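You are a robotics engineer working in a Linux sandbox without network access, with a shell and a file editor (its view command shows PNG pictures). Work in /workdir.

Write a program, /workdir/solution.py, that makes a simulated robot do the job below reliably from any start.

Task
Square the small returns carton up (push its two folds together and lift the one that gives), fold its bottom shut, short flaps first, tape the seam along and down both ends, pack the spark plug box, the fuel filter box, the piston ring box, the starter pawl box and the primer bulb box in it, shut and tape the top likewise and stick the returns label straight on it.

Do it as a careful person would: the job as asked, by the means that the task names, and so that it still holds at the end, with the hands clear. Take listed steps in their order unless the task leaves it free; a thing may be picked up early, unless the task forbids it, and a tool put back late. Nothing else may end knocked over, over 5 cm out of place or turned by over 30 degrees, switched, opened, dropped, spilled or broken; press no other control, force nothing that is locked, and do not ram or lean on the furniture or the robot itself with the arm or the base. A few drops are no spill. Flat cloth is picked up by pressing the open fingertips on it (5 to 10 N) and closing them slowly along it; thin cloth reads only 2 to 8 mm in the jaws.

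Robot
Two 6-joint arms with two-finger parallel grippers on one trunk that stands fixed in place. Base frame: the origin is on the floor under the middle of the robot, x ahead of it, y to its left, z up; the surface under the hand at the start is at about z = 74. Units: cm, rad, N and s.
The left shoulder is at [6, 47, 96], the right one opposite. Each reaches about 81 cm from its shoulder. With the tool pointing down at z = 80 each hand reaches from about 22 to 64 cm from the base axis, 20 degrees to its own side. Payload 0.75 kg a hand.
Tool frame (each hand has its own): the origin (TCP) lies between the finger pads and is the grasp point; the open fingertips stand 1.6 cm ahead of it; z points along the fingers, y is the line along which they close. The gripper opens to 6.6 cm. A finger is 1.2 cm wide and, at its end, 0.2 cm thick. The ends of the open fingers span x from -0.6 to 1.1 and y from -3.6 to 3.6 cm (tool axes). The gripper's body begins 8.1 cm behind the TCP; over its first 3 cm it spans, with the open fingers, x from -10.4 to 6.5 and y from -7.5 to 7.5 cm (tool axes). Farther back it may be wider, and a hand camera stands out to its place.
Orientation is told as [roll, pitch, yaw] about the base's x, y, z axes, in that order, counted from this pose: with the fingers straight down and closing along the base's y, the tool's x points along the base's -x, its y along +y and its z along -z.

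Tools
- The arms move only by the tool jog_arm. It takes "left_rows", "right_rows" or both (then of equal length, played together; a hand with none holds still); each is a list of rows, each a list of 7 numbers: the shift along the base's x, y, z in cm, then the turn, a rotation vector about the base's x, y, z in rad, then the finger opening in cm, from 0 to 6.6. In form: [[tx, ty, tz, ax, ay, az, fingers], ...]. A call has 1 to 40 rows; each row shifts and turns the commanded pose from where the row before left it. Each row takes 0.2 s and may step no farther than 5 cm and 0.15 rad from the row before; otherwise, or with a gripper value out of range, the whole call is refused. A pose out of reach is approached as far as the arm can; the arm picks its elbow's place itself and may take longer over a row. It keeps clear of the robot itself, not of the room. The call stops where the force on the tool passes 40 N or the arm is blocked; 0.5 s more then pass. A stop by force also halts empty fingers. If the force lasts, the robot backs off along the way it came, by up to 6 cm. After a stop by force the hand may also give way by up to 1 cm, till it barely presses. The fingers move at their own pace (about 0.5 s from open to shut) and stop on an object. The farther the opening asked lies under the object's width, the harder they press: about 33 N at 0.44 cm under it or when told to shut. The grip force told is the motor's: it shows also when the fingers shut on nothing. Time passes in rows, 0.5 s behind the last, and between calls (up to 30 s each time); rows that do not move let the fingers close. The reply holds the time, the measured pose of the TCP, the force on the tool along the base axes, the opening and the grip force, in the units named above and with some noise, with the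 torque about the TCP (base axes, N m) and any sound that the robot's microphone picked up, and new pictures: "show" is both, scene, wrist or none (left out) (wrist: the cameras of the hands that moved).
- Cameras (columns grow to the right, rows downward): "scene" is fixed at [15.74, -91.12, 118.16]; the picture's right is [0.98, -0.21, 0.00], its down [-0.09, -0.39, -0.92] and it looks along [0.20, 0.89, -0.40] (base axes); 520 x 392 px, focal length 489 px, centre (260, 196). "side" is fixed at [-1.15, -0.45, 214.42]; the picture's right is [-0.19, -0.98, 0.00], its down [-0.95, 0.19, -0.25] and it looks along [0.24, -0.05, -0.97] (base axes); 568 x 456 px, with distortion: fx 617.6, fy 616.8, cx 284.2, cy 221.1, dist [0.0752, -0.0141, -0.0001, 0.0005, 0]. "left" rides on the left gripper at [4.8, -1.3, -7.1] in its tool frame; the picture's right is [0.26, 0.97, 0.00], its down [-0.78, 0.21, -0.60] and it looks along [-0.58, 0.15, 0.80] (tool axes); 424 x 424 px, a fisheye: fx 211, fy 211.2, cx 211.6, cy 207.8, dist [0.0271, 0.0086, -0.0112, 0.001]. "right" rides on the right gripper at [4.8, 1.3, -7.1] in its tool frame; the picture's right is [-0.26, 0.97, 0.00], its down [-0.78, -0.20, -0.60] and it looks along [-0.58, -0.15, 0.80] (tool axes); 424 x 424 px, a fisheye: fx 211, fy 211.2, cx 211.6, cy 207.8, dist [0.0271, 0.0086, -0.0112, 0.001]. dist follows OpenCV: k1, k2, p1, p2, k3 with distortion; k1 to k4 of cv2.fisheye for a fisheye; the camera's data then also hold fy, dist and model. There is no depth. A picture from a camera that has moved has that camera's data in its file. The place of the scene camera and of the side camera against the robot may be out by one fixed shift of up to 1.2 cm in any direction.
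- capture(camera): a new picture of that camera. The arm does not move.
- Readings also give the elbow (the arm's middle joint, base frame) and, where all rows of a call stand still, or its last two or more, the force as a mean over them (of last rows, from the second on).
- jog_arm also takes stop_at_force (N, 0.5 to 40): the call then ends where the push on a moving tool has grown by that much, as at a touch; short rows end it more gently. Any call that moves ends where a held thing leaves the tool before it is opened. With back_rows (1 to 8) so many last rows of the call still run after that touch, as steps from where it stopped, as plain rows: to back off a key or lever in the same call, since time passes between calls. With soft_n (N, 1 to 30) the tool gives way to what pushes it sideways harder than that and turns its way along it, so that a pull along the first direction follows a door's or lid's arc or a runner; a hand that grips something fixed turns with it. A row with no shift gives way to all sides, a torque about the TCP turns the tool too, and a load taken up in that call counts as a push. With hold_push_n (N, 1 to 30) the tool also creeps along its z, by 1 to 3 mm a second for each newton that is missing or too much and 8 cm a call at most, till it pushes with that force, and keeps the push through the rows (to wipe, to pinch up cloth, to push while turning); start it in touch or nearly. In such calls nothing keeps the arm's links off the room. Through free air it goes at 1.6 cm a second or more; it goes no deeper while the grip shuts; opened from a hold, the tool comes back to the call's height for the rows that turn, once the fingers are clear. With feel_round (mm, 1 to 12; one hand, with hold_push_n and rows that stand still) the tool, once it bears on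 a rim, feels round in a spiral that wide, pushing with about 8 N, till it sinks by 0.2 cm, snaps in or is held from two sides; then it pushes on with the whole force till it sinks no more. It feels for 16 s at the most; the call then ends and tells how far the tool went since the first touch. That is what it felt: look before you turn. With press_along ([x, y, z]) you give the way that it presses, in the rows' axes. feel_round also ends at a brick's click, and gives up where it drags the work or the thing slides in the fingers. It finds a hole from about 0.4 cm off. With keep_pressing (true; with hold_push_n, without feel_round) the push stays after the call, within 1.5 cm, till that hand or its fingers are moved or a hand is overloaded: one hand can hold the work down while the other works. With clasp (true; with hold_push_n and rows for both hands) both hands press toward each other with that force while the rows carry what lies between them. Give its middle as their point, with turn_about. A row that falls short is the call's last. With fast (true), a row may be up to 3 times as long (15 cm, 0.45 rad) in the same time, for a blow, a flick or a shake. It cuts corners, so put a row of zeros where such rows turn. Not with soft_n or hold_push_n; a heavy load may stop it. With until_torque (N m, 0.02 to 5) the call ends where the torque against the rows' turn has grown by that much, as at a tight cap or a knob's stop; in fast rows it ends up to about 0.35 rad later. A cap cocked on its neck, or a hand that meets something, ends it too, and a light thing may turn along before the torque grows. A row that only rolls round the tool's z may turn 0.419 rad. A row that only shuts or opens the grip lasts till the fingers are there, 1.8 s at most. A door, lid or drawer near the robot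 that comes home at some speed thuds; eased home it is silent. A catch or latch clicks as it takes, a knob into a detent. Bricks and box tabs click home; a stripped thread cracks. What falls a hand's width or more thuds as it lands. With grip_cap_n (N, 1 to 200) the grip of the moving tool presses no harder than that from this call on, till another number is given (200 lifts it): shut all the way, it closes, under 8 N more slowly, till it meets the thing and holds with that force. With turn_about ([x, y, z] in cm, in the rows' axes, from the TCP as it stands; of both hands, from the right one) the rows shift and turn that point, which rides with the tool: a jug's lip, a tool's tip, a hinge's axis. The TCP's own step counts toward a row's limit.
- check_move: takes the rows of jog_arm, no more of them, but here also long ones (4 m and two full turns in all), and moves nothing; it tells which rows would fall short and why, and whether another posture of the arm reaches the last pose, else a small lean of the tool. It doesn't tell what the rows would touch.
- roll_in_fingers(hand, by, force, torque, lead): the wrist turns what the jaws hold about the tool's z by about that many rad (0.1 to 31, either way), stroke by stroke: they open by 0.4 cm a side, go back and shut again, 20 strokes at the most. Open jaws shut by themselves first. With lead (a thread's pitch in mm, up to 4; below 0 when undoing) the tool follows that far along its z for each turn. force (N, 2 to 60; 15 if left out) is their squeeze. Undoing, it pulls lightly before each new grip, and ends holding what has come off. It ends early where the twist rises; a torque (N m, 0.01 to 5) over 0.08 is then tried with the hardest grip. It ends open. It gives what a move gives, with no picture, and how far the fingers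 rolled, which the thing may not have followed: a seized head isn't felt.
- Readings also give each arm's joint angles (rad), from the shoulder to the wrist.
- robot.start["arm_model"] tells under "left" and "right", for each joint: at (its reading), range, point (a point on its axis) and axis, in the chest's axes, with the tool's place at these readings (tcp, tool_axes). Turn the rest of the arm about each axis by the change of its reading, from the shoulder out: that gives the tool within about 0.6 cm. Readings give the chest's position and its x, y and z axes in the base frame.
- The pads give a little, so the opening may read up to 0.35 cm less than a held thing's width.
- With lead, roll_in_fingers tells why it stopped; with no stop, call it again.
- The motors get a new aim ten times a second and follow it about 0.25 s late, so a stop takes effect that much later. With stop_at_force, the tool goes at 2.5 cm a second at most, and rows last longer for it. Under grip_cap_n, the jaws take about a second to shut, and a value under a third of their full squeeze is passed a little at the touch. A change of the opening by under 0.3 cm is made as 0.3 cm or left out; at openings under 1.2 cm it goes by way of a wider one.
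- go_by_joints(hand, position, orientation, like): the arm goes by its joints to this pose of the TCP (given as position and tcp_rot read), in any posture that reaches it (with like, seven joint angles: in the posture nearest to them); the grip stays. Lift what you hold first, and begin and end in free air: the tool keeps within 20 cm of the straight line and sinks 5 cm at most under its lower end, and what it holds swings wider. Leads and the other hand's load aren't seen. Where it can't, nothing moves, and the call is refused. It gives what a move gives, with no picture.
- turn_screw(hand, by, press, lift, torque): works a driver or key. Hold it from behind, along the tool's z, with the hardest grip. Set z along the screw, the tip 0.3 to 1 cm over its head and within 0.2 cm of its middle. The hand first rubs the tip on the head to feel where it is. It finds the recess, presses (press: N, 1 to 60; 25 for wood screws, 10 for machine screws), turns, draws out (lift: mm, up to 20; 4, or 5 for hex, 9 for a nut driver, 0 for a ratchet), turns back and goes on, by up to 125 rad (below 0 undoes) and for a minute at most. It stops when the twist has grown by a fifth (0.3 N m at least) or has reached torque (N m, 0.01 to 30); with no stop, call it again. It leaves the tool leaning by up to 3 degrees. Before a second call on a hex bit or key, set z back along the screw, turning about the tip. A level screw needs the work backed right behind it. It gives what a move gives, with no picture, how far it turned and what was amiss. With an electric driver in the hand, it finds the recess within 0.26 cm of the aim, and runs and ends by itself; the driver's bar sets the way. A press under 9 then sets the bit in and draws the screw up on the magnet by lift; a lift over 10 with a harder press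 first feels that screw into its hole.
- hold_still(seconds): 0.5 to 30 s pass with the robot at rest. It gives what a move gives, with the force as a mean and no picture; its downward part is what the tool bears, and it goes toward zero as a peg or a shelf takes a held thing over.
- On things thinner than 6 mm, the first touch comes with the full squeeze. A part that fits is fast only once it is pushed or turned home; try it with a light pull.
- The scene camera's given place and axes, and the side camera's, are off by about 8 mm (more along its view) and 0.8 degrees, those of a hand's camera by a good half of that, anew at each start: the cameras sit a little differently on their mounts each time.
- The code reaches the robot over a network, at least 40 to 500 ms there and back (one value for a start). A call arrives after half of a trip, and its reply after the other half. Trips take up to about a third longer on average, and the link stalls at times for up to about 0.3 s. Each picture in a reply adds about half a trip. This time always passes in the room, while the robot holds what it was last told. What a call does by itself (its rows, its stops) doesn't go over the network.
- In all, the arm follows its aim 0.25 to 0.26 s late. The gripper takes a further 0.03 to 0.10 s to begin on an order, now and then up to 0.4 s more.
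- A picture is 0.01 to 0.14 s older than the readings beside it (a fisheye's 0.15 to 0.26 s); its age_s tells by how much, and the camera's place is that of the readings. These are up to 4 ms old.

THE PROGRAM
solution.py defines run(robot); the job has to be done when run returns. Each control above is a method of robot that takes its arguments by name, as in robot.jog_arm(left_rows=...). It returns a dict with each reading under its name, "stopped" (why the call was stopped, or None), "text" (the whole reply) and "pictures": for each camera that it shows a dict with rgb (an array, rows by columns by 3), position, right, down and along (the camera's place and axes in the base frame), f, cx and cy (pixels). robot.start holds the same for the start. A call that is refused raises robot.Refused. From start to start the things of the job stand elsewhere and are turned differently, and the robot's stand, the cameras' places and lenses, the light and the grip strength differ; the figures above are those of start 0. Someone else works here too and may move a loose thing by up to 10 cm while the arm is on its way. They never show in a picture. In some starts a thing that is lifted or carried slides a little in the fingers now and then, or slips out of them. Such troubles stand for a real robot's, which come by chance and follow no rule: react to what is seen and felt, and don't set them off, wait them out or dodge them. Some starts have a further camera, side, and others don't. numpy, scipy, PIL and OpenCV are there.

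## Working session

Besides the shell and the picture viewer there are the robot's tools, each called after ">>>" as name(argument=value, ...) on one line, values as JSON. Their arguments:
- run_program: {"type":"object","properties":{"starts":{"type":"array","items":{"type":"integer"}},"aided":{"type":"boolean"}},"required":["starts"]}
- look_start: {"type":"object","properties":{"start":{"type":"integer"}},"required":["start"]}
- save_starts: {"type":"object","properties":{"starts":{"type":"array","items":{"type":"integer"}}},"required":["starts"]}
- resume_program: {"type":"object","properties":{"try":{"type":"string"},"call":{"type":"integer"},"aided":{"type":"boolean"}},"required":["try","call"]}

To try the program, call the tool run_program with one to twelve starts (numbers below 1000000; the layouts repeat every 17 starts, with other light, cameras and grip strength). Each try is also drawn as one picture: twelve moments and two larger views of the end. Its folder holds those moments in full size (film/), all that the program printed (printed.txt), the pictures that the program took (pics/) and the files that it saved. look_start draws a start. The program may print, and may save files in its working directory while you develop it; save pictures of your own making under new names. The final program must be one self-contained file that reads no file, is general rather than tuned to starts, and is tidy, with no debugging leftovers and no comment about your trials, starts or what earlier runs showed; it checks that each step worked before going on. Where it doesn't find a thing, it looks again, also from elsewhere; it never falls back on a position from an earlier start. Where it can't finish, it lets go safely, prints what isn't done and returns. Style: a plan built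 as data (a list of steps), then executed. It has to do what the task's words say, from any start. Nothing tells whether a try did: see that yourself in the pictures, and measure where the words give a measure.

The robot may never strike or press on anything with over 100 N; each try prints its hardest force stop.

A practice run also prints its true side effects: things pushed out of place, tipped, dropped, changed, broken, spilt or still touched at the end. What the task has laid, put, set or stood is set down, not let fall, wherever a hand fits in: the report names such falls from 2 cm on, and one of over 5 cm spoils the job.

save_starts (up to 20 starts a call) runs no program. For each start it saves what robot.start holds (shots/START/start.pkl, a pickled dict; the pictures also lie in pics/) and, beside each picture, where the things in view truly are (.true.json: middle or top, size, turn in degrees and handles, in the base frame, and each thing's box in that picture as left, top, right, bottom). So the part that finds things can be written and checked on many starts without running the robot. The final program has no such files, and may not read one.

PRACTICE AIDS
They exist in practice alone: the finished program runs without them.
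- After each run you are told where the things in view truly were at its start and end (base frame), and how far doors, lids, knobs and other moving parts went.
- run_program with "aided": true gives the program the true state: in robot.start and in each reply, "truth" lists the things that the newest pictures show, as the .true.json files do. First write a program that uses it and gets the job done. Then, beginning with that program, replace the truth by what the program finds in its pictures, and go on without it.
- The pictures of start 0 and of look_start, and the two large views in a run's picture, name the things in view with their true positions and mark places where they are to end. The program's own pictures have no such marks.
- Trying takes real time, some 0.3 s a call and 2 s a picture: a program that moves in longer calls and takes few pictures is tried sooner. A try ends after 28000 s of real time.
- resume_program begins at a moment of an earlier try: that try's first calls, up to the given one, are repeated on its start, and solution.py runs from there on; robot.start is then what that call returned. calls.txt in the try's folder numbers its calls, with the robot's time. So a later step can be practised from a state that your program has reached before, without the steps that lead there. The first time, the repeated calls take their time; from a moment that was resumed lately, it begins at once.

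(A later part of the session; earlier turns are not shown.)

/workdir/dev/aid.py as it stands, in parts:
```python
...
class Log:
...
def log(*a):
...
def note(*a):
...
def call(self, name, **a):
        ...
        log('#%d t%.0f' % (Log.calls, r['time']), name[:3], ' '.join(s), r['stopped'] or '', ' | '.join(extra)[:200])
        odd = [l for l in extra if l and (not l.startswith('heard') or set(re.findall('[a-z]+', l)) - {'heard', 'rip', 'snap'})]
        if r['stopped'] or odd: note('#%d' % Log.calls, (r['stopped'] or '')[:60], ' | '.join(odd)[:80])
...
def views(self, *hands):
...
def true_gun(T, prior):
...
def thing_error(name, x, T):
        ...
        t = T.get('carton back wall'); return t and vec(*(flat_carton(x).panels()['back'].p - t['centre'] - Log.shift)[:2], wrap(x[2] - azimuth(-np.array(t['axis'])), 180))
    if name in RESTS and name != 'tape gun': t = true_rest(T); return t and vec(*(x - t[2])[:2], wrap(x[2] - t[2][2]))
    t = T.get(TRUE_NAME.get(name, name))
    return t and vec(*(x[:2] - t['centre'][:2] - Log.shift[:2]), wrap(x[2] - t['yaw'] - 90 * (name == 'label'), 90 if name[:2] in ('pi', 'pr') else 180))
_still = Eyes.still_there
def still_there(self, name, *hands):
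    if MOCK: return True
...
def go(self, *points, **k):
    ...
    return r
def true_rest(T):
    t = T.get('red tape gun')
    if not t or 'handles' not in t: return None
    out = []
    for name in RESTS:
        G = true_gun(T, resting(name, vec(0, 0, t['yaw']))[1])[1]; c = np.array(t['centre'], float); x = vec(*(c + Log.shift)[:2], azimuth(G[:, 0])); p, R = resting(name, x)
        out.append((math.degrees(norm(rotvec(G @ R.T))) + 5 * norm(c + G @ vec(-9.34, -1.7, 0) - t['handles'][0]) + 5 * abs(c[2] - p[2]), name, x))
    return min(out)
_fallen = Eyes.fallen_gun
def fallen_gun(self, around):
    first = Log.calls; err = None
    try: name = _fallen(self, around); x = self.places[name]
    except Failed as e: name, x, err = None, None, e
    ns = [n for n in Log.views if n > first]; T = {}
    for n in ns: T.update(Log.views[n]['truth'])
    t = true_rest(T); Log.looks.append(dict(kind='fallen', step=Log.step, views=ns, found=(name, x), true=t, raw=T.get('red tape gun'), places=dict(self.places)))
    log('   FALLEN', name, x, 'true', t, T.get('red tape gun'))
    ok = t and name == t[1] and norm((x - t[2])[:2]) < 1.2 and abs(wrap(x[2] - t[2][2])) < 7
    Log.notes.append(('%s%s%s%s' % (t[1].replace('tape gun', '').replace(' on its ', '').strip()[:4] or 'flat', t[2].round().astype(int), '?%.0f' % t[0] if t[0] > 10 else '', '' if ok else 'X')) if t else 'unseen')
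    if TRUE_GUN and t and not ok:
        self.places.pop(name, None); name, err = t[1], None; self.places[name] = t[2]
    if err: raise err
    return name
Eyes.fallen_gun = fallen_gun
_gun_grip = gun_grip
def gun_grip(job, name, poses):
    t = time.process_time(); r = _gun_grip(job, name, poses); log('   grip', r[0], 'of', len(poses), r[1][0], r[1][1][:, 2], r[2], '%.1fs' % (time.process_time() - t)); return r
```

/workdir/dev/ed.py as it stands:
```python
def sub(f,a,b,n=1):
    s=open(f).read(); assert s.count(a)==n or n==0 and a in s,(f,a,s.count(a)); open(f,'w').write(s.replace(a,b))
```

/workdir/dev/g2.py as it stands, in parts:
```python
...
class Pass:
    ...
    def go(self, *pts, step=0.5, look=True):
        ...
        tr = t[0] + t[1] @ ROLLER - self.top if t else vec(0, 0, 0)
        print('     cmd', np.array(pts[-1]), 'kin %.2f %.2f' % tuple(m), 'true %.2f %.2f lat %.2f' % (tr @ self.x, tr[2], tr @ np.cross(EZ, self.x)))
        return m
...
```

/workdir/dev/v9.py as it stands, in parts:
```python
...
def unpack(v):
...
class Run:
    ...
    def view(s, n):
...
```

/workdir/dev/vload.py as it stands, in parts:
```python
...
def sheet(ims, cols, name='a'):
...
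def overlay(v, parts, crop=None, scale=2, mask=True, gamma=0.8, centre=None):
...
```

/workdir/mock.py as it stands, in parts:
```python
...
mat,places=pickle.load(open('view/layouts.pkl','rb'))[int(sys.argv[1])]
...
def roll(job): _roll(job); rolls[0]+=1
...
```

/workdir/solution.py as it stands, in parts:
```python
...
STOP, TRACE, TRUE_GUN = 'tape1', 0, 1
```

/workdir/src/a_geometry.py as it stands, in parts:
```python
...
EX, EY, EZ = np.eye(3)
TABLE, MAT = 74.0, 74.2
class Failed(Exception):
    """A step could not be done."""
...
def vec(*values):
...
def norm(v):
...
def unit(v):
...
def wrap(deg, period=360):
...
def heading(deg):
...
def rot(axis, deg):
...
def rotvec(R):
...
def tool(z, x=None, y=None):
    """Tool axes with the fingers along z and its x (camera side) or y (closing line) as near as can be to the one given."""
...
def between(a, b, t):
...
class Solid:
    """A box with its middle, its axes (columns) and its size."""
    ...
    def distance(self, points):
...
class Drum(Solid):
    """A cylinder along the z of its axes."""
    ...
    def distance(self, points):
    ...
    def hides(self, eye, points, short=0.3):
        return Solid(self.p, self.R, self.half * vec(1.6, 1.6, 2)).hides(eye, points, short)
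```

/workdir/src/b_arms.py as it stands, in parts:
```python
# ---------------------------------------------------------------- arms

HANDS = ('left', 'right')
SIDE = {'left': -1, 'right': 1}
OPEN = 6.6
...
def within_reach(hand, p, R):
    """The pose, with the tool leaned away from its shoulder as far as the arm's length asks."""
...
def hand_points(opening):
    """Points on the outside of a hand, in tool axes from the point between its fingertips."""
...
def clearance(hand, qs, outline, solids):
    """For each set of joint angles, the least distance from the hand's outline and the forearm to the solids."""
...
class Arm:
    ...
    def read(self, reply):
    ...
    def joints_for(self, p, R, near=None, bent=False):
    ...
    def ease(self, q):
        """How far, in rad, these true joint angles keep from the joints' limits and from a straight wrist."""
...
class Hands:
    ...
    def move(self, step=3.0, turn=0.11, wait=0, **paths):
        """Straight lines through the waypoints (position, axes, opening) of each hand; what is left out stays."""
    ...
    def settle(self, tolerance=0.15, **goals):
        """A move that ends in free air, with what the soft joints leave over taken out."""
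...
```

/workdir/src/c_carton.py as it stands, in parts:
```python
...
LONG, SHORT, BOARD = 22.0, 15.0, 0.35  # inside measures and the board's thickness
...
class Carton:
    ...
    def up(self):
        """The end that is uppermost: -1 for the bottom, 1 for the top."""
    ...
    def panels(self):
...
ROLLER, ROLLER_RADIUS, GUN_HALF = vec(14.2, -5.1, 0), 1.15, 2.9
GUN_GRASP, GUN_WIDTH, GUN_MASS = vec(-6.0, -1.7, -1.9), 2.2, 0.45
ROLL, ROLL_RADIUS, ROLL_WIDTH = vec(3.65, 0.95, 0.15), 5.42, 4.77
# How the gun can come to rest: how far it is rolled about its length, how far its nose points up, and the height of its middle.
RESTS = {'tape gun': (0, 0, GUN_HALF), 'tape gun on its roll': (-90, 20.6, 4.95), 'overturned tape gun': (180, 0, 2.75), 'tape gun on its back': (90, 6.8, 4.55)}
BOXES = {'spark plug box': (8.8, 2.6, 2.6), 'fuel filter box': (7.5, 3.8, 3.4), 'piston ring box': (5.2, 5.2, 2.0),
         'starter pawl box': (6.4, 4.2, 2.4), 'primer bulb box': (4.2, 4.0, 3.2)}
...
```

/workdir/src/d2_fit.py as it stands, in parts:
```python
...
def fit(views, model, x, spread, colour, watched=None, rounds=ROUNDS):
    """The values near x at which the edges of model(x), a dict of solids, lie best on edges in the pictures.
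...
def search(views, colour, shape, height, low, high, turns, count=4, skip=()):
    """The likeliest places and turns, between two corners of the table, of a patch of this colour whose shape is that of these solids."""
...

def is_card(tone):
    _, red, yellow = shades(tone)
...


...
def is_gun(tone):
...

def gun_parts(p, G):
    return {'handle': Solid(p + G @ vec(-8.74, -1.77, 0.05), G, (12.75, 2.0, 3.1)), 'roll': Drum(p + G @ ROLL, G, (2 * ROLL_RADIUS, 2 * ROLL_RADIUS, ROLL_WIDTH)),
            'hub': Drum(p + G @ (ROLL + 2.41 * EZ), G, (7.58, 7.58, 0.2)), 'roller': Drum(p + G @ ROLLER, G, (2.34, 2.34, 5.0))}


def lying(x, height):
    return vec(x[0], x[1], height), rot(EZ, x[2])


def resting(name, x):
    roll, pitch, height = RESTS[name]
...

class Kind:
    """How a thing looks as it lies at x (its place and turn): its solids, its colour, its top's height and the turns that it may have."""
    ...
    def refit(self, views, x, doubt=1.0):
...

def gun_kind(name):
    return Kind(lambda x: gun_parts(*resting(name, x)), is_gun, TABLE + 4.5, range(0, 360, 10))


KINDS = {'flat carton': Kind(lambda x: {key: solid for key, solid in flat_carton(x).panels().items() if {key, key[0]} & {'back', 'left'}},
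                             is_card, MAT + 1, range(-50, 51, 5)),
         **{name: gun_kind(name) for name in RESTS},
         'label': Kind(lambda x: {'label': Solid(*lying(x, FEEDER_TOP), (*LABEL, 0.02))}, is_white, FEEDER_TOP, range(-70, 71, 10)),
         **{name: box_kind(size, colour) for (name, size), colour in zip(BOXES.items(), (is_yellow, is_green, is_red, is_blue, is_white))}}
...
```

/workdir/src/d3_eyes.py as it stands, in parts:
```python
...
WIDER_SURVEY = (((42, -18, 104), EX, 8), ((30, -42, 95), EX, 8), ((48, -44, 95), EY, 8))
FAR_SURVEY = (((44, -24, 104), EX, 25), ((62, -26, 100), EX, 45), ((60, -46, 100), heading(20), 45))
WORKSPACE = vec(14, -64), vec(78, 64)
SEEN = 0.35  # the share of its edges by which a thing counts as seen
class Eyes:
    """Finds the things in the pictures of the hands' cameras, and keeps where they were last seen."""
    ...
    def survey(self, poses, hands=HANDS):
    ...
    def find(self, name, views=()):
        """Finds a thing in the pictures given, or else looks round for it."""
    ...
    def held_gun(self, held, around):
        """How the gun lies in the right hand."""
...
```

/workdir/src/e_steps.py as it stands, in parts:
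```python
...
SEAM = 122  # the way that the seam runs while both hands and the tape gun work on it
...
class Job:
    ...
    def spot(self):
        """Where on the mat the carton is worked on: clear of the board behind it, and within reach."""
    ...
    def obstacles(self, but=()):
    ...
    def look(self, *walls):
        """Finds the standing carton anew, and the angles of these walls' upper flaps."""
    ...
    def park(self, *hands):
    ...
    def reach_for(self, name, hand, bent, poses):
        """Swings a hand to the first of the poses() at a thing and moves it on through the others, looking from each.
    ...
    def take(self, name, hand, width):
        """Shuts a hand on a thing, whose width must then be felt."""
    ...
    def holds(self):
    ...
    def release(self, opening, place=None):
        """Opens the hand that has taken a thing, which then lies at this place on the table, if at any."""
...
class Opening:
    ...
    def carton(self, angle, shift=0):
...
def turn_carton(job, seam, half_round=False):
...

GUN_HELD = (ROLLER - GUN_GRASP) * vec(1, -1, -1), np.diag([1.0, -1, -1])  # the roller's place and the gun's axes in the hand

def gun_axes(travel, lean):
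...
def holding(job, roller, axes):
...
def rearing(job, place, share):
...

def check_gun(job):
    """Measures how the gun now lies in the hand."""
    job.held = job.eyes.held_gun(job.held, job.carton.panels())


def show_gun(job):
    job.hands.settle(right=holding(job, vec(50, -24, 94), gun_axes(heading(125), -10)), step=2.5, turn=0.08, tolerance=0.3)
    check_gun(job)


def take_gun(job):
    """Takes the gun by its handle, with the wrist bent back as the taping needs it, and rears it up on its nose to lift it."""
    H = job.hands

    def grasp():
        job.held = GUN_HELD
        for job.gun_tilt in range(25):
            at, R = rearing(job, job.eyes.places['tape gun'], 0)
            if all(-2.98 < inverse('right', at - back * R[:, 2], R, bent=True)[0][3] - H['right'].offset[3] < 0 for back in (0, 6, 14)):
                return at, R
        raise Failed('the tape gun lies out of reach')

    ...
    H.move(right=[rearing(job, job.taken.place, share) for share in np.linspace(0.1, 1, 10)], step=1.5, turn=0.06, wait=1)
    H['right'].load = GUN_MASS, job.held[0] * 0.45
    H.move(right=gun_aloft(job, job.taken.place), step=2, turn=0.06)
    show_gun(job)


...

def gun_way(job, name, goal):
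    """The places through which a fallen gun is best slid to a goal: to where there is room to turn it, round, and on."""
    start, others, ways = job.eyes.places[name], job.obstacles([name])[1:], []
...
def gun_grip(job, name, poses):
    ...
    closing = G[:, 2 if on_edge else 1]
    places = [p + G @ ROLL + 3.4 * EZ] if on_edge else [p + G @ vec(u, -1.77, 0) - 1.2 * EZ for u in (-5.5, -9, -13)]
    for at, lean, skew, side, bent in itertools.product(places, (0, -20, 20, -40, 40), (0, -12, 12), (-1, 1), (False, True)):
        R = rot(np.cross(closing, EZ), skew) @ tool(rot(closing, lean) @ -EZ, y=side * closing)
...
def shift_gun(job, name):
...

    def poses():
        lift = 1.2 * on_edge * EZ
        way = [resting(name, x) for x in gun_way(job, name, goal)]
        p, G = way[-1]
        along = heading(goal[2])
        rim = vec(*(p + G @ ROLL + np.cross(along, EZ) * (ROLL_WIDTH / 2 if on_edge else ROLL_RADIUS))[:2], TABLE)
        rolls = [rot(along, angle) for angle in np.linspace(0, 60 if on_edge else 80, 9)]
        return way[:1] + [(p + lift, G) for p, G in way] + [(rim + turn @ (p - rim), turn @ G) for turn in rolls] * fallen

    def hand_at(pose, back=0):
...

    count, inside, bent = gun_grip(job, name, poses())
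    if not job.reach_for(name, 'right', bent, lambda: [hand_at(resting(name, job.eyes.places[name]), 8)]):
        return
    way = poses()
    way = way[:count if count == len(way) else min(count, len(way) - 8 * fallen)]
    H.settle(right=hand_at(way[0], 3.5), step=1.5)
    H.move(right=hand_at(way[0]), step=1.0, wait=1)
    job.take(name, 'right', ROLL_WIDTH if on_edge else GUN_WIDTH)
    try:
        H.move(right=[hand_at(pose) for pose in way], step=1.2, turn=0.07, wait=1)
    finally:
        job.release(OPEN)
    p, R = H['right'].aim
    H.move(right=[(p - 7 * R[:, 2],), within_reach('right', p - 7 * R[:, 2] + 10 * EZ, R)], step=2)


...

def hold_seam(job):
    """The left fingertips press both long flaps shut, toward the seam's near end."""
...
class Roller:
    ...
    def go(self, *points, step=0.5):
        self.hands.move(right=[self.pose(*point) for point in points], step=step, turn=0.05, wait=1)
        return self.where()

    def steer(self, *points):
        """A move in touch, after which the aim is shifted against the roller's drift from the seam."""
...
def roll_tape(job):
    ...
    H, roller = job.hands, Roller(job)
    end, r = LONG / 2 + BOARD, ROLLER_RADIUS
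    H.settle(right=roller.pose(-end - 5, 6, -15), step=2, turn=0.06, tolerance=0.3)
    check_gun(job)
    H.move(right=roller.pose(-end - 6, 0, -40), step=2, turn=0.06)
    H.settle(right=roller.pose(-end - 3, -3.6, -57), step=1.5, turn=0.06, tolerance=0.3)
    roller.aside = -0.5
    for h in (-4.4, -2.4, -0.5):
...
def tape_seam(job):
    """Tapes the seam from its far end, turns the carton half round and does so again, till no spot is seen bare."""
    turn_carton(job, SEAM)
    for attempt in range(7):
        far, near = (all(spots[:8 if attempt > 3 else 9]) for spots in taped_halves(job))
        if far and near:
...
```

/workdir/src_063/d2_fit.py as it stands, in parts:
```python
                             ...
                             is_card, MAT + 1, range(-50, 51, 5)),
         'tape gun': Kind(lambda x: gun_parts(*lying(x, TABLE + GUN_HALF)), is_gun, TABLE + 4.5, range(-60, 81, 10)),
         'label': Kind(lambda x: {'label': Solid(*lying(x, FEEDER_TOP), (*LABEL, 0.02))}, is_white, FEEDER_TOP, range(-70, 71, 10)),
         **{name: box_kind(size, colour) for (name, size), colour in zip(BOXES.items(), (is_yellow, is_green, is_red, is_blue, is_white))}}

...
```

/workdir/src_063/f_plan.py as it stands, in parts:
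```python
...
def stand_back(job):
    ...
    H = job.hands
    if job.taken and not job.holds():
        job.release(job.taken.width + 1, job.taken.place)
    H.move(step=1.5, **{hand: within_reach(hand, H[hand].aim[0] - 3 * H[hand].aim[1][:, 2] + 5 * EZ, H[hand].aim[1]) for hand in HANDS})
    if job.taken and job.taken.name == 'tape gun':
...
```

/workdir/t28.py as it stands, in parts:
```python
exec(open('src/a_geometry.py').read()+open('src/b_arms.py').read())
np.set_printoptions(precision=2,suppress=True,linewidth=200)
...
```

View /workdir/view/a.png

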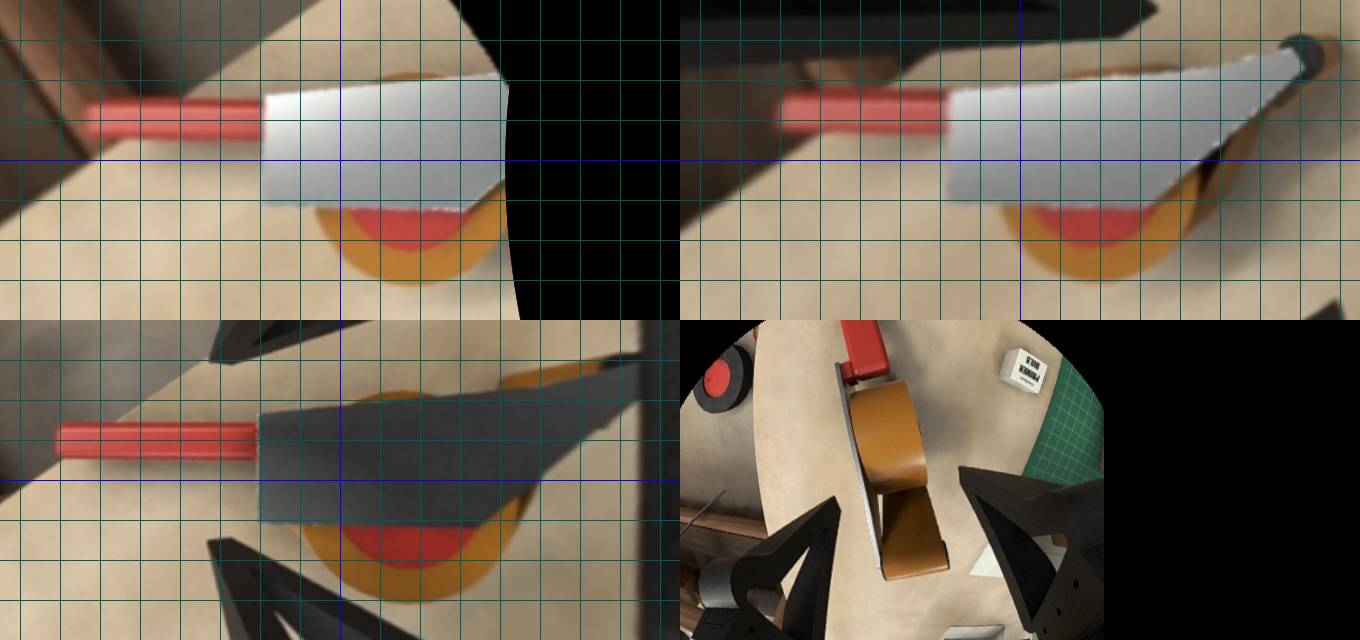

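```bash
cd /workdir && python - <<'E'
exec(open('dev/ed.py').read())
sub('src/a_geometry.py','''

# ---------------------------------------------------------------- arms
''' if False else '''        return Solid(self.p, self.R, self.half * vec(1.6, 1.6, 2)).hides(eye, points, short)
''','''        return Solid(self.p, self.R, self.half * vec(1.6, 1.6, 2)).hides(eye, points, short)


class Blade(Solid):
    """A thin plate that tapers to one corner."""

    def outline(self):
        return self.half[:2] * np.array([(-1, -0.48), (1, -1), (0.16, 1), (-1, 0.95)])

    def hides(self, eye, points, short=0.3):
        o, d, corners = (eye - self.p) @ self.R, (points - eye) @ self.R, self.outline()
        at = o[:2] - o[2] * d[:, :2] / np.where(np.abs(d[:, 2:]) < 1e-9, 1e-9, d[:, 2:])
        inward = (np.roll(corners, -1, 0) - corners)[:, ::-1] * vec(-1, 1)
        return super().hides(eye, points, short) & (((at[:, None] - corners) * inward).sum(-1) > 0).all(1)
''')
sub('src/d2_fit.py','''def gun_kind(name):
    return Kind(lambda x: gun_parts(*resting(name, x)), is_gun, TABLE + 4.5, range(0, 360, 10))
''','''def gun_kind(name):
    def shape(x):
        p, G = resting(name, x)
        return {**gun_parts(p, G), **({'plate': Blade(p + G @ vec(5.05, -1.45, -2.75), G, (17.9, 7.7, 0.3))} if G[2, 2] < 0 else {})}

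    colour = (lambda tone: np.maximum(is_gun(tone), 0.7 * is_grey(tone))) if name.startswith('overturned') else is_gun
    return Kind(shape, colour, TABLE + 4.5, range(0, 360, 10))
''')
sub('src/d2_fit.py',"if G[2, 2] < 0 else","if G[2, 2] < -0.5 else")
sub('src/d2_fit.py','''def is_card(tone):''','''def is_grey(tone):
    _, red, yellow = shades(tone)
    return ramp(np.abs(red + yellow), 0.2, 0.1)


def is_card(tone):''')
sub('src/d3_eyes.py',"FAR_SURVEY = (((44, -24, 104), EX, 25), ((62, -26, 100), EX, 45), ((60, -46, 100), heading(20), 45))","FAR_SURVEY = (((44, -24, 104), EX, 22), ((59, -26, 101), EX, 28), ((54, -46, 100), EX, 22))")
E
cat > dev/t2.py <<'E'
exec(open('/workdir/dev/v9.py').read())
import sys
for run,st in [tuple(map(int,a.split(':'))) for a in sys.argv[1:]]:
  r=Run(run,st); L=[l for l in r.looks if l['kind']=='fallen']
  for l in L:
    if not l['true']: continue
    vs=[r.view(n) for n in l['views'][:3]]; t=time.time(); out=[]
    skip=[s for n,x in l['places'].items() if n not in RESTS for s in KINDS[n].shape(x).values()]+list(unpack(r.V[l['views'][0]]['carton']).panels().values())
    for name in RESTS:
        x,s=KINDS[name].find(vs,vec(20,-60),vec(92,10),skip); out.append('%.2f%s'%(s,'*' if x is not None and norm((x-l['true'][2])[:2])<1 and abs(wrap(x[2]-l['true'][2][2]))<6 else ''))
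    print(st,l['views'][0],list(RESTS).index(l['true'][1]),l['true'][2].round(),'dev%.0f'%l['true'][0],out,'true %.2f'%KINDS[l['true'][1]].refit(vs,l['true'][2])[1],'%.0fs'%(time.time()-t),flush=True)
E
python dev/t2.py 64:34
```

```text
34 153 2 [ 64. -49. 145.] dev4 ['0.21', '0.30', '0.36*', '0.30'] true 0.36 10s
34 175 1 [ 54. -42.  24.] dev1 ['0.20', '0.45*', '0.17', '0.32*'] true 0.44 9s
34 189 1 [ 53. -42.  25.] dev1 ['0.19', '0.48*', '0.17', '0.31*'] true 0.48 10s
34 203 1 [ 53. -42.  25.] dev1 ['0.19', '0.26', '0.18', '0.32*'] true 0.46 10s
```

```bash
cd /workdir && python - <<'E'
exec(open('dev/ed.py').read())
f='src/e_steps.py'
sub(f,'''def check_gun(job):
    """Measures how the gun now lies in the hand."""
    job.held = job.eyes.held_gun(job.held, job.carton.panels())


def show_gun(job):
    job.hands.settle(right=holding(job, vec(50, -24, 94), gun_axes(heading(125), -10)), step=2.5, turn=0.08, tolerance=0.3)
    check_gun(job)


def take_gun(job):
    """Takes the gun by its handle, with the wrist bent back as the taping needs it, and rears it up on its nose to lift it."""
''','''def show_gun(job):
    """Holds the gun over the seam's far end, and measures how it lies in the hand."""
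    job.hands.settle(right=Roller(job).pose(-SEAM_END - 5, 6, -15), step=2.5, turn=0.08, tolerance=0.3)
    job.held = job.eyes.held_gun(job.held, job.carton.panels())


def check_grip(job):
    p, R = job.held
    along, _, outward = ROLLER - R.T @ p - GUN_GRASP
    if abs(along) > 2.2 or outward > 1.9 or norm(rotvec(R @ GUN_HELD[1].T)) > 0.16:
        raise Failed('the tape gun has slid in the fingers')


def take_gun(job):
    """Takes the gun by its handle, with the wrist bent back as the taping needs it, and rears it up on its nose."""
''')
sub(f,'''    H['right'].load = GUN_MASS, job.held[0] * 0.45
    H.move(right=gun_aloft(job, job.taken.place), step=2, turn=0.06)
    show_gun(job)
''','''

def lift_gun(job):
    job.hands['right'].load = GUN_MASS, job.held[0] * 0.45
    job.hands.move(right=gun_aloft(job, job.taken.place), step=2, turn=0.06)
    show_gun(job)
    check_grip(job)
''')
sub(f,'''    end, r = LONG / 2 + BOARD, ROLLER_RADIUS
    H.settle(right=roller.pose(-end - 5, 6, -15), step=2, turn=0.06, tolerance=0.3)
    check_gun(job)
    H.move(right=roller.pose(-end - 6, 0, -40), step=2, turn=0.06)
    H.settle(right=roller.pose(-end - 3, -3.6, -57), step=1.5, turn=0.06, tolerance=0.3)
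''','''    end, r = SEAM_END, ROLLER_RADIUS
    H.move(right=roller.pose(-end - 6, 0, -40), step=2, turn=0.06)
    H.settle(right=roller.pose(-end - 4, -3.6, -57), step=1.5, turn=0.06, tolerance=0.3)
''')
sub(f,'''    check_gun(job)
    roller.go((-end + 0.6, 2.2, -8))''','''    job.held = job.eyes.held_gun(job.held, job.carton.panels())
    check_grip(job)
    roller.go((-end + 0.6, 2.2, -8))''')
sub(f,'''        take_gun(job)
        hold_seam(job)
        roll_tape(job)
''','''        take_gun(job)
        hold_seam(job)
        lift_gun(job)
        roll_tape(job)
''')
sub(f,'''step=step, turn=0.05, wait=1)
        return self.where()''','''step=step, turn=0.05, wait=1)
        if abs(self.hands['right'].opening - self.snug) > 0.25:
            raise Failed('the tape gun has twisted in the fingers')
        return self.where()''')
sub(f,"GUN_HELD = ","SEAM_END = LONG / 2 + BOARD\nGUN_HELD = ")
sub(f,"places = [p + G @ ROLL + 3.4 * EZ] if","places = [p + G @ (ROLL - 0.25 * EZ) + 3.4 * EZ] if")
sub(f,"(0, -20, 20, -40, 40), (0, -12, 12), (-1, 1)","(0, -20, 20, -40, 40, -55, 55), (0, -12, 12, -24, 24), (-1, 1)")
sub(f,'''    def poses():
        lift = 1.2 * on_edge * EZ
        way = [resting(name, x) for x in gun_way(job, name, goal)]
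        p, G = way[-1]
        along = heading(goal[2])
        rim = vec(*(p + G @ ROLL + np.cross(along, EZ) * (ROLL_WIDTH / 2 if on_edge else ROLL_RADIUS))[:2], TABLE)
        rolls = [rot(along, angle) for angle in np.linspace(0, 60 if on_edge else 80, 9)]
        return way[:1] + [(p + lift, G) for p, G in way] + [(rim + turn @ (p - rim), turn @ G) for turn in rolls] * fallen
''','''    def sliding():
        return [resting(name, x) for x in gun_way(job, name, goal)]

    def rolling():
        (p, G), along = resting(name, goal), heading(goal[2])
        rim = vec(*(p + G @ ROLL + np.cross(along, EZ) * (2.7 if on_edge else ROLL_RADIUS))[:2], TABLE)
        return [(rim + turn @ (p - rim), turn @ G) for turn in (rot(along, angle) for angle in np.linspace(0, 60 if on_edge else 80, 9))] * fallen
''')
sub(f,'''    count, inside, bent = gun_grip(job, name, poses())
''','''    count, inside, bent = gun_grip(job, name, sliding() + rolling())
''')
sub(f,'''    way = poses()
    way = way[:count if count == len(way) else min(count, len(way) - 8 * fallen)]
    H.settle(right=hand_at(way[0], 3.5), step=1.5)
    H.move(right=hand_at(way[0]), step=1.0, wait=1)
    job.take(name, 'right', ROLL_WIDTH if on_edge else GUN_WIDTH)
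    try:
        H.move(right=[hand_at(pose) for pose in way], step=1.2, turn=0.07, wait=1)
    finally:
        job.release(OPEN)
    p, R = H['right'].aim
    H.move(right=[(p - 7 * R[:, 2],), within_reach('right', p - 7 * R[:, 2] + 10 * EZ, R)], step=2)
''','''    way = sliding()
    way, rolls = way[:count], rolling() * (count > len(way) + 6)
    H.settle(right=hand_at(way[0], 3.5), step=1.5)
    H.move(right=hand_at(way[0]), step=1.0, wait=1)
    job.take(name, 'right', 5.15 if on_edge else GUN_WIDTH)
    try:
        H.move(right=[hand_at(pose) for pose in [(p + 1.2 * on_edge * EZ, G) for p, G in way] + way[-1:] + rolls], step=1.2, turn=0.07, wait=1)
    finally:
        job.release(OPEN)
    p, R = H['right'].aim
    H.move(right=[(p - 5 * R[:, 2],), within_reach('right', p - 5 * R[:, 2] + 10 * EZ, tool(R[:, 2] - 0.6 * EZ, y=R[:, 1]))], step=2)
''')
sub(f,'''    turn_carton(job, SEAM)
    for attempt in range(7):
        far, near''','''    if 'tape gun' not in job.eyes.places:
        recover_gun(job)
    turn_carton(job, SEAM)
    for attempt in range(7):
        far, near''')
sub('src/f_plan.py',"job.release(job.taken.width + 1, job.taken.place)","job.release(job.taken.width + 1, None if job.taken.name in RESTS else job.taken.place)")
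E
cat > dev/drop.py <<'E'
def drop_test(job):
    H, rng = job.hands, np.random.default_rng(int(abs(job.eyes.mat[0] * 1000)) % 1000 + SEED)
    for phase in list(rng.permutation(['rear', 'reared', 'aloft', 'show', 'wall', 'top', 'between']))[:DROPS]:
        take_gun(job); home = job.taken.place; roller = Roller(job); end = SEAM_END
        if phase in ('wall', 'top'): hold_seam(job)
        if phase == 'rear': H.move(right=[rearing(job, home, s) for s in np.linspace(1, rng.uniform(0.3, 0.8), 5)], step=1.5, turn=0.06)
        if phase in ('aloft', 'between', 'show', 'wall', 'top'):
            H['right'].load = GUN_MASS, job.held[0] * 0.45; H.move(right=gun_aloft(job, home), step=2, turn=0.06)
        if phase == 'between': H.move(right=between(H['right'].aim, roller.pose(-end - 5, 6, -15), 0.5), step=2.5, turn=0.08)
        if phase in ('show', 'wall', 'top'): H.move(right=roller.pose(-end - 5, 6, -15), step=2, turn=0.06)
        if phase == 'wall': H.move(right=roller.pose(-end - 4, -2, -50), step=2, turn=0.06)
        if phase == 'top': H.move(right=roller.pose(rng.uniform(-10, 2), 3, -7), step=2, turn=0.06)
        log('-- DROP', phase, Log.calls); Log.notes.append('|| ' + phase)
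        job.release(3.0); H.call('hold_still', seconds=1.5)
        for k in range(3):
            try:
                stand_back(job); recover_gun(job); job.park('right'); job.look(); turn_carton(job, SEAM); break
            except Failed as e: note('F', str(e)[:40])
        else: raise Failed('not recovered')
        log('-- RECOVERED', Log.calls)
PLAN[7] = ('drop', 1, drop_test)
SEED, DROPS = 0, 5
NOTE_LENGTH = 1200
E
sed -i "s/set(re.findall('\[a-z\]+', l)) - {'heard', 'rip', 'snap'}/set(re.findall('[a-z]+', l)) - {'heard', 'rip', 'snap', 'thud'}/" dev/aid.py
./mk.sh none 0 0; sh dry.sh 1 5; ./mk.sh tape1 0 1 dev/drop.py
```

```text
1: open[tape 1.0; spark0.6; prime1.0] stand[spark0.6] tape1[ok|.........; ok|ok; lim1.3] over[prime1.3] spark[label1.1] fuel[189 24 -8 ] primer[0 18 0 ] tape2[ok|.........; ok|ok; lim1.3] END label3 #433 t1109
5: tape1[ok|.........; ok|ok; lim1.2] starter[180 24 -8 ; prime1.3] tape2[ok|.........; ok|ok; lim1.2] END label3 #433 t1120
```

>>> resume_program(try="063_start34", call=125, aided=true)

```text
start 34: the program ran to its end; ended at 641 s after 119 calls; force stops 0; side effects: none; picture: runs/065_start34/film.png
truly, at the start (base frame, cm): small returns carton middle [45.1, 3.2, 74.4], turned -96.0 degrees; spark plug box middle [31.5, 33.0, 75.3], turned 164.0 degrees; small returns carton inside top [40.7, 3.6, 82.0], turned -96.0 degrees; fuel filter box middle [41.8, 29.2, 75.7], turned -172.0 degrees; piston ring box middle [31.0, -32.0, 75.0], turned -162.0 degrees; starter pawl box middle [32.7, -45.3, 75.2], turned -3.0 degrees; primer bulb box middle [44.4, -26.9, 75.6], turned -94.0 degrees; returns label middle [57.5, 33.2, 81.5], turned -53.0 degrees; small returns carton back bottom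 flap middle [34.8, -10.9, 75.3], turned to 0.0 degrees (shut 90.0, open 0.0); small returns carton back wall middle [43.6, -11.8, 75.3], turned to 178.0 degrees (shut 90.0, open 0.0); small returns carton front bottom flap middle [36.2, 4.0, 74.4], turned to 0.0 degrees (shut 90.0, open 0.0); small returns carton left bottom flap middle [37.0, 7.5, 75.0], turned to 0.0 degrees (shut 90.0, open 0.0); small returns carton back top flap middle [52.5, -12.6, 75.3], turned to 0.0 degrees (shut 90.0, open 0.0); small returns carton left wall middle [45.4, 6.6, 75.0], turned to 2.0 degrees (shut 90.0, open 0.0); small returns carton front top flap middle [53.9, 2.3, 74.4], turned to 0.0 degrees (shut 90.0, open 0.0); small returns carton left top flap middle [53.9, 5.8, 75.0], turned to 0.0 degrees (shut 90.0, open 0.0)
truly, at the end (base frame, cm): small returns carton middle [32.0, -0.7, 86.8], turned -58.0 degrees; spark plug box middle [31.5, 33.0, 75.3], turned 164.0 degrees; small returns carton inside top [38.6, 3.4, 91.3], turned -58.0 degrees; fuel filter box middle [41.8, 29.2, 75.7], turned -172.0 degrees; piston ring box middle [31.0, -32.0, 75.0], turned -162.0 degrees; starter pawl box middle [32.7, -45.3, 75.2], turned -3.0 degrees; primer bulb box middle [43.8, -27.4, 75.6], turned -98.0 degrees; returns label middle [57.5, 33.2, 81.5], turned -53.0 degrees; small returns carton left bottom flap middle [34.7, 9.4, 91.3], turned to 93.1 degrees (shut 90.0, open 0.0); small returns carton left wall middle [32.8, 12.7, 86.8], turned to 88.1 degrees (shut 90.0, open 0.0); small returns carton front bottom flap middle [34.5, 0.9, 94.3], turned to 50.5 degrees (shut 90.0, open 0.0); small returns carton right bottom flap middle [42.7, -3.0, 91.3], turned to 93.0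 degrees (shut 90.0, open 0.0); small returns carton back bottom flap middle [42.8, 5.4, 94.3], turned to 51.6 degrees (shut 90.0, open 0.0); small returns carton right wall middle [44.6, -6.3, 86.8], turned to 88.1 degrees (shut 90.0, open 0.0); small returns carton left top flap middle [32.8, 12.7, 78.4], turned to 0.0 degrees (shut 90.0, open 0.0); small returns carton back wall middle [45.3, 7.0, 86.8], turned to 91.9 degrees (shut 90.0, open 0.0)
truly, parts that move: small returns carton back bottom flap turns from 90 (shut) to 0 (open) degrees: 0 at the start, 0 to 51.6 on the way, 51.6 at the end; small returns carton back wall turns from 90 (shut) to 0 (open) degrees: 178 at the start, 91.9 to 178 on the way, 91.9 at the end; small returns carton front bottom flap turns from 90 (shut) to 0 (open) degrees: 0 at the start, 0 to 50.5 on the way, 50.5 at the end; small returns carton left bottom flap turns from 90 (shut) to 0 (open) degrees: 0 at the start, 0 to 93.1 on the way, 93.1 at the end; small returns carton back top flap turns from 90 (shut) to 0 (open) degrees: 0 at the start, 0 to 0 on the way, 0 at the end; small returns carton left wall turns from 90 (shut) to 0 (open) degrees: 2 at the start, 2 to 88.1 on the way, 88.1 at the end; small returns carton front top flap turns from 90 (shut) to 0 (open) degrees: 0 at the start, 0 to 0 on the way, 0 at the end; small returns carton left top flap turns from 90 (shut) to 0 (open) degrees: 0 at the start, 0 to 0 on the way, 0 at the end
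resumed after long1 True
Trying to drop: not recovered.

GAVE UP tape1 #242: || show; over[ 53 -27 132]?25X; F the overturned tape gun is not to be see; over[ 53 -27 132]?25X; F the overturned tape gun is not to be see; over[ 53 -27 132]?25X; F the overturned tape gun is not to be see END tape1 #244 t642
```

```bash
cd /workdir && grep FALLEN runs/065_start34/log.txt | head -1 | cut -c1-420; cat > dev/t3.py <<'E'
exec(open('/workdir/dev/v9.py').read())
import sys
ims=[]
for a in sys.argv[1:]:
    run,st,k=map(int,a.split(':')); r=Run(run,st); l=[l for l in r.looks if l['kind']=='fallen'][k]
    ims+=[overlay(r.view(n),l['true'] and gun_parts(*resting(*l['true'][1:])),scale=1,mask=False) for n in l['views'][:3]]
sheet(ims,3)
E
python dev/t3.py 65:34:0
```

```text
   FALLEN None None true (np.float64(24.685561746263797), 'overturned tape gun', array([ 53.2, -26.8, 132.4])) {'name': 'red tape gun', 'centre': [52.4, -26.6, 77.8], 'size': [30.7, 12.5, 5.8], 'yaw': 132.0, 'tilt': 161, 'foot_top_z': [70.9, 84.7], 'handles': [[57.5, -34.5, 76.8]]}
```

View /workdir/view/a.png

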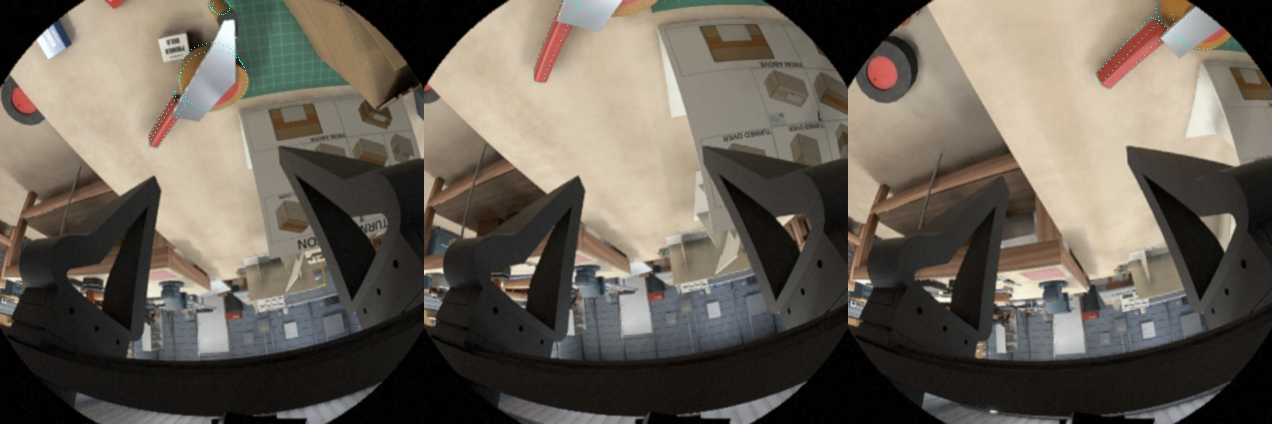

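```bash
cd /workdir && python - <<'E'
exec(open('dev/ed.py').read())
import re
def cut(f,a,b,new):
    s=open(f).read(); i=s.index(a); j=s.index(b,i); open(f,'w').write(s[:i]+new+s[j:])
cut('src/c_carton.py','ROLL, ROLL_RADIUS','BOXES = {',"HANDLE, ROLL, ROLL_RADIUS = vec(-8.74, -1.77, 0.05), vec(3.65, 0.95, 0.15), 5.42\n")
f='src/d2_fit.py'
cut(f,'def is_grey','def is_card','')
cut(f,'def gun_parts','def lying','''def gun_parts(p, G):
    return {'handle': Solid(p + G @ HANDLE, G, (12.75, 2.0, 3.1)), 'roll': Drum(p + G @ ROLL, G, (2 * ROLL_RADIUS, 2 * ROLL_RADIUS, 4.77)),
            'hub': Drum(p + G @ (ROLL + 2.41 * EZ), G, (7.58, 7.58, 0.2)), 'roller': Drum(p + G @ ROLLER, G, (2.34, 2.34, 5.0))}


''')
cut(f,'def resting','class Kind:','''def fallen(x):
    """The gun's pose for x: its roll's place, its turn, its roll's height, how far its nose points up and how far it is rolled about its length."""
    G = rot(EZ, x[2]) @ rot(EY, -x[4]) @ rot(EX, x[5])
    return vec(x[0], x[1], x[3]) - G @ ROLL, G


def at_rest(place, roll):
    """That x for a gun that rests on the table at a place, rolled so far: flat, overturned or on an edge."""
    height, pitch = (np.interp(roll, (0, 90, 180, 270), values, period=360) for values in ((3.05, 5.9, 2.6, 5.42), (0, 6.8, 0, 20.6)))
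    return vec(*place[:3], TABLE + height, pitch, roll)


''')
cut(f,'def gun_kind',"KINDS = {",'''class FallenGun:
    """How the gun looks in any pose on the table. It is searched for by its red handle."""

    colour = staticmethod(is_red)

    @staticmethod
    def shape(x):
        p, G = fallen(x)
        return {**gun_parts(p, G), 'plate': Blade(p + G @ vec(5.05, -1.45, -2.75), G, (17.9, 7.7, 0.3))}

    def refit(self, views, x, doubt=1.0):
        return fit(views, self.shape, x, doubt * vec(0.8, 0.8, 4, 0.5, 4, 8), is_gun, ['handle', 'roll', 'hub', 'roller'], (1, 0.5, 0.25, 0.1))[:2]

    def find(self, views, low, high, skip):
        fits, bar = [], [Solid(np.zeros(3), np.eye(3), (12, 2.6, 3))]
        for (*middle, turn), score in search(views, is_red, bar, TABLE + 3, low, high, range(0, 180, 6), 3, skip):
            for turn, roll in itertools.product((turn, turn + 180), range(0, 360, 30) if score > 0.1 else ()):
                x = at_rest((0, 0, turn), roll)
                x[:2] = middle + (fallen(x)[1] @ (ROLL - HANDLE))[:2]
                fits.append(self.refit(views, x))
            if any(support > 0.42 for _, support in fits):
                break
        return self.refit(views, max(fits, key=lambda result: result[1])[0], 0.6) if fits else (None, 0)


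''')
sub(f,"""         **{name: gun_kind(name) for name in RESTS},
""","""         'tape gun': Kind(lambda x: gun_parts(*lying(x, TABLE + GUN_HALF)), is_gun, TABLE + 4.5, range(-60, 81, 10)),
         'fallen gun': FallenGun(),
""")
f='src/d3_eyes.py'
cut(f,'    def fallen_gun','    def still_there','')
sub(f,"vec(78, 64)","vec(82, 64)")
sub(f,"FAR_SURVEY = (((44, -24, 104), EX, 22), ((59, -26, 101), EX, 28), ((54, -46, 100), EX, 22))","FAR_SURVEY = (((44, -24, 104), EX, 18), ((57, -28, 102), EX, 22), ((49, -46, 102), EX, 15))")
f='src/e_steps.py'
cut(f,'def gun_way','def hold_seam','''def gun_way(job, goal):
    """The poses through which the fallen gun is best slid to a goal: to where there is room to turn it, round, and on."""
    start, others, ways = job.eyes.places['fallen gun'], job.obstacles(['fallen gun'])[1:], []
    outline = np.vstack([part.corners()[::3] for part in gun_parts(np.zeros(3), np.eye(3)).values()])
    least, roll = wrap(goal[2] - start[2]), start[5] + wrap(goal[5] - start[5])
    vias = [start[:2]] + [goal[:2] + (x, y) for x in (-6, 0, 6, 12) for y in (-14, -7, 0)]
    for turn, via in itertools.product((least, least - math.copysign(360, least)), vias):
        keys = [start] + [at_rest(place, roll) for place in ((*via, start[2]), (*via, start[2] + turn), (*goal[:2], start[2] + turn))]
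        way = [fallen(x) for a, b in zip(keys, keys[1:]) for x in np.linspace(a, b, math.ceil(norm((b - a) / (2, 2, 10, 1, 5, 5))), False)] + [fallen(goal)]
        gaps = np.min([solid.distance(np.array([p + outline @ G.T for p, G in way])).min(1) for solid in others], axis=0)
        ways.append(((gaps - np.minimum(2, gaps[0] + 0.4 * np.arange(len(way)))).min() - 0.02 * len(way), way))
    return max(ways, key=lambda pair: pair[0])[1]


def gun_grip(job, poses, on_edge):
    """How the hand best takes the fallen gun from above to lead it through these poses: by its handle, or by its roll where it stands on edge.
    Tells how many of them it gets through, the hand's pose in the gun's axes and the bend of its wrist."""
    arm, (p, G), others, options = job.hands['right'], poses[0], job.obstacles(['fallen gun'])[1:], []
    closing = G[:, 2 if on_edge else 1]
    down = unit(closing * closing[2] - EZ)
    places = [p + G @ (ROLL - 0.25 * EZ) - 3.4 * down] if on_edge else [p + G @ (HANDLE + u * EX) + 1.2 * down for u in (2.7, -0.5, -4)]
    for at, lean, skew, side, bent in itertools.product(places, (0, -20, 20, -40, 40, -55, 55), (0, -12, 12, -24, 24), (-1, 1), (False, True)):
        R = rot(np.cross(closing, down), skew) @ tool(rot(closing, lean) @ down, y=side * closing)
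        inside, qs = (G.T @ (at - p), G.T @ R), []
        for pose in [(at - 8 * R[:, 2], R)] + [(a + A @ inside[0], A @ inside[1]) for a, A in poses]:
            q, margin = arm.joints_for(*pose, qs[-1] if qs else None, bent and not qs)
            if min(margin, arm.ease(q)) < 0.03 or qs and np.abs(q - qs[-1]).max() > 0.7:
                break
            qs.append(q)
        count = np.argmin(np.r_[clearance('right', qs, hand_points(5)[::2], others) > 0.3, False]) - 1 if qs else 0
        if count > 2:
            options.append((count - abs(lean) / 40 - abs(skew) / 3 - norm(at - p) / 8 - bent / 2, count, inside, bent))
    if not options:
        raise Failed('the fallen gun lies out of reach')
    return max(options, key=lambda option: option[0])[1:]


def shift_gun(job, home):
    """Slides the fallen gun toward its own place and, unless it lies right side up, rolls it on there by a quarter turn."""
    H, quarters = job.hands, round(job.eyes.places['fallen gun'][5] / 90) % 4
    on_edge = quarters % 2
    goal, along = at_rest(home + (0, 7 * on_edge, 0), 90 * quarters), heading(home[2])
    (p, G), rim = fallen(goal), vec(*goal[:2], TABLE) + np.cross(along, EZ) * (2.7 if on_edge else ROLL_RADIUS)
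    rolling = [(rim + rot(along, angle) @ (p - rim), rot(along, angle) @ G) for angle in np.linspace(0, 60 if on_edge else 80, 9) if quarters]

    def hand_at(pose, back=0):
        return pose[0] + pose[1] @ (inside[0] - back * inside[1][:, 2]), pose[1] @ inside[1]

    count, inside, bent = gun_grip(job, gun_way(job, goal) + rolling, on_edge)
    if not job.reach_for('fallen gun', 'right', bent, lambda: [(*hand_at(fallen(job.eyes.places['fallen gun']), 8), OPEN)]):
        return
    way = gun_way(job, goal)
    way, rolling = way[:count], rolling * int(count > len(way) + 6)
    H.settle(right=(*hand_at(way[0], 3.5), OPEN if on_edge else 5), step=1.5)
    H.move(right=hand_at(way[0]), step=1.0, wait=1)
    job.take('fallen gun', 'right', 5.15 if on_edge else GUN_WIDTH)
    H.move(right=[hand_at(pose) for pose in [(p + 1.2 * on_edge * EZ, G) for p, G in way] + way[-1:] + rolling], step=1.2, turn=0.07, wait=1)
    job.release(OPEN)
    p, R = H['right'].aim
    H.move(right=[(p - 5 * R[:, 2],), within_reach('right', p - 5 * R[:, 2] + 10 * EZ, tool(R[:, 2] - 0.6 * EZ, y=R[:, 1]))], step=2)


def recover_gun(job):
    """Finds the gun after it has left the hand, and brings it back to its place, right side up."""
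    eyes, offset = job.eyes, lambda turn: (rot(EZ, turn) @ ROLL) * vec(1, 1, 0)
    home = job.gun_home + offset(job.gun_home[2])
    for _ in range(9):
        eyes.find('fallen gun', eyes.survey(FAR_SURVEY, ['right']))
        x = eyes.places['fallen gun']
        if norm((x[:2] - home[:2]) / 4) < 1 and np.abs(wrap((x - at_rest(home, 0))[2:]) / (15, 1, 6, 8)).max() < 1:
            eyes.places['tape gun'] = eyes.places.pop('fallen gun')[:3] - offset(x[2])
            return
        shift_gun(job, home)
    raise Failed('the tape gun cannot be brought back to its place')


''')
cut('src/f_plan.py',"    if job.taken and not job.holds():","    H.move(step=1.5","""    if job.taken and (job.taken.name == 'fallen gun' or not job.holds()):
        job.release(job.taken.width + 1.3, None if 'gun' in job.taken.name else job.taken.place)
""")
f='dev/aid.py'
cut(f,'def true_rest','_gun_grip = ','''def true_rest(T):
    t = T.get('red tape gun')
    if not t or 'handles' not in t: return None
    out = []; c = np.array(t['centre'], float)
    for roll in range(0, 360, 45):
        G = true_gun(T, fallen(at_rest((0, 0, t['yaw']), roll))[1])[1]; e = Rotation.from_matrix(G).as_euler('ZYX', degrees=True); m = c + Log.shift + G @ ROLL
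        out.append((norm(c + G @ vec(-9.34, -1.7, 0) - t['handles'][0]) + abs(math.degrees(math.acos(np.clip(G[2, 2], -1, 1))) - t['tilt']) / 10, roll, vec(m[0], m[1], e[0], m[2], -e[1], e[2])))
    return min(out)[2]
def gun_off(x, t): return vec(*(x - t)[:2], *wrap((x - t)[2:]))
_find = Eyes.find
def find(self, name, views=()):
    if name != 'fallen gun': return _find(self, name, views)
    ns = list(Log.views)[-3:]; T = {}; err = x = None
    for n in ns: T.update(Log.views[n]['truth'])
    t = true_rest(T); t0 = time.process_time()
    try:
        if TRUE_GUN and t is not None:
            if self.spot(name, views): x = self.places[name]
        else: _find(self, name, views); x = self.places[name]
    except Failed as e: err = e
    Log.looks.append(dict(kind='fallen', step=Log.step, views=ns, found=x, true=t, raw=T.get('red tape gun'), places=dict(self.places)))
    log('   FALLEN', x, 'true', t, '%.0fs' % (time.process_time() - t0), T.get('red tape gun'))
    ok = t is not None and x is not None and np.abs(gun_off(x, t) / (1.2, 1.2, 7, 1, 8, 12)).max() < 1
    Log.notes.append('unseen' if t is None else ','.join('%.0f' % v for v in t) + 'X' * (not ok))
    if TRUE_GUN and t is not None and not ok: self.places[name] = t; err = None
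    if err: raise err
Eyes.find = find
''')
sub(f,"def gun_grip(job, name, poses):\n    t = time.process_time(); r = _gun_grip(job, name, poses)","def gun_grip(job, poses, edge):\n    t = time.process_time(); r = _gun_grip(job, poses, edge)")
sub(f,"    if name in RESTS and name != 'tape gun': t = true_rest(T); return t and vec(*(x - t[2])[:2], wrap(x[2] - t[2][2]))\n","    if name == 'fallen gun': t = true_rest(T); return None if t is None else gun_off(x, t)\n")
E
cat > dev/t2.py <<'E'
exec(open('/workdir/dev/v9.py').read()); exec(open('/workdir/dev/tg.py').read())
import sys
def true_rest(t, shift):
    out = []; c = np.array(t['centre'], float)
    for roll in range(0, 360, 45):
        G = true_gun({'red tape gun':t}, fallen(at_rest((0, 0, t['yaw']), roll))[1], shift)[1]; e = Rotation.from_matrix(G).as_euler('ZYX', degrees=True); m = c + shift + G @ ROLL
        out.append((norm(c + G @ vec(-9.34, -1.7, 0) - t['handles'][0]) + abs(math.degrees(math.acos(np.clip(G[2, 2], -1, 1))) - t['tilt']) / 10, roll, vec(m[0], m[1], e[0], m[2], -e[1], e[2])))
    return min(out)[2]
np.set_printoptions(precision=1)
for a in sys.argv[1:]:
  run,st,*ks=map(int,a.split(':'))
  r=Run(run,st); L=[l for l in r.looks if l['kind']=='fallen']
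  for k,l in enumerate(L):
    if not l['raw'] or ks and k not in ks: continue
    vs=[r.view(n) for n in l['views'][:3]]; t=time.time(); T=true_rest(l['raw'],r.shift)
    skip=[s for n,x in l['places'].items() if 'gun' not in n for s in KINDS[n].shape(x).values()]
    K=KINDS['fallen gun']; x,s=K.find(vs,vec(14,-64),vec(82,64),skip)
    print(st,k,T.round(),'%.2f'%s,x is not None and vec(*(x-T)[:2],*wrap((x-T)[2:])),'true %.2f'%K.refit(vs,T,0.3)[1],'%.0fs'%(time.time()-t),flush=True)
E
python dev/t2.py 64:34 65:34:0
```

```text
34 0 [  61.  -47.  145.   77.    4. -179.] 0.38 [ 0.1  0.1 -0.1  0.2 -0.4 -3.8] true 0.39 5s
34 1 [ 57. -40.  24.  79.  21. -90.] 0.66 [-24.3  -4.6 161.   -1.8 -16.8 -54.5] true 0.50 2s
34 2 [ 57. -40.  25.  79.  21. -90.] 0.74 [-24.7  -4.7 161.9  -1.4 -18.4 -52.2] true 0.51 2s
34 3 [ 57. -40.  25.  79.  21. -90.] 0.69 [-24.5  -5.2 164.   -2.1 -21.  -55.4] true 0.50 2s
34 0 [ 51. -23. 132.  78.   3. 161.] 0.57 [ 0.1 -0.1  0.4 -0.4  5.8 34.5] true 0.31 2s
```

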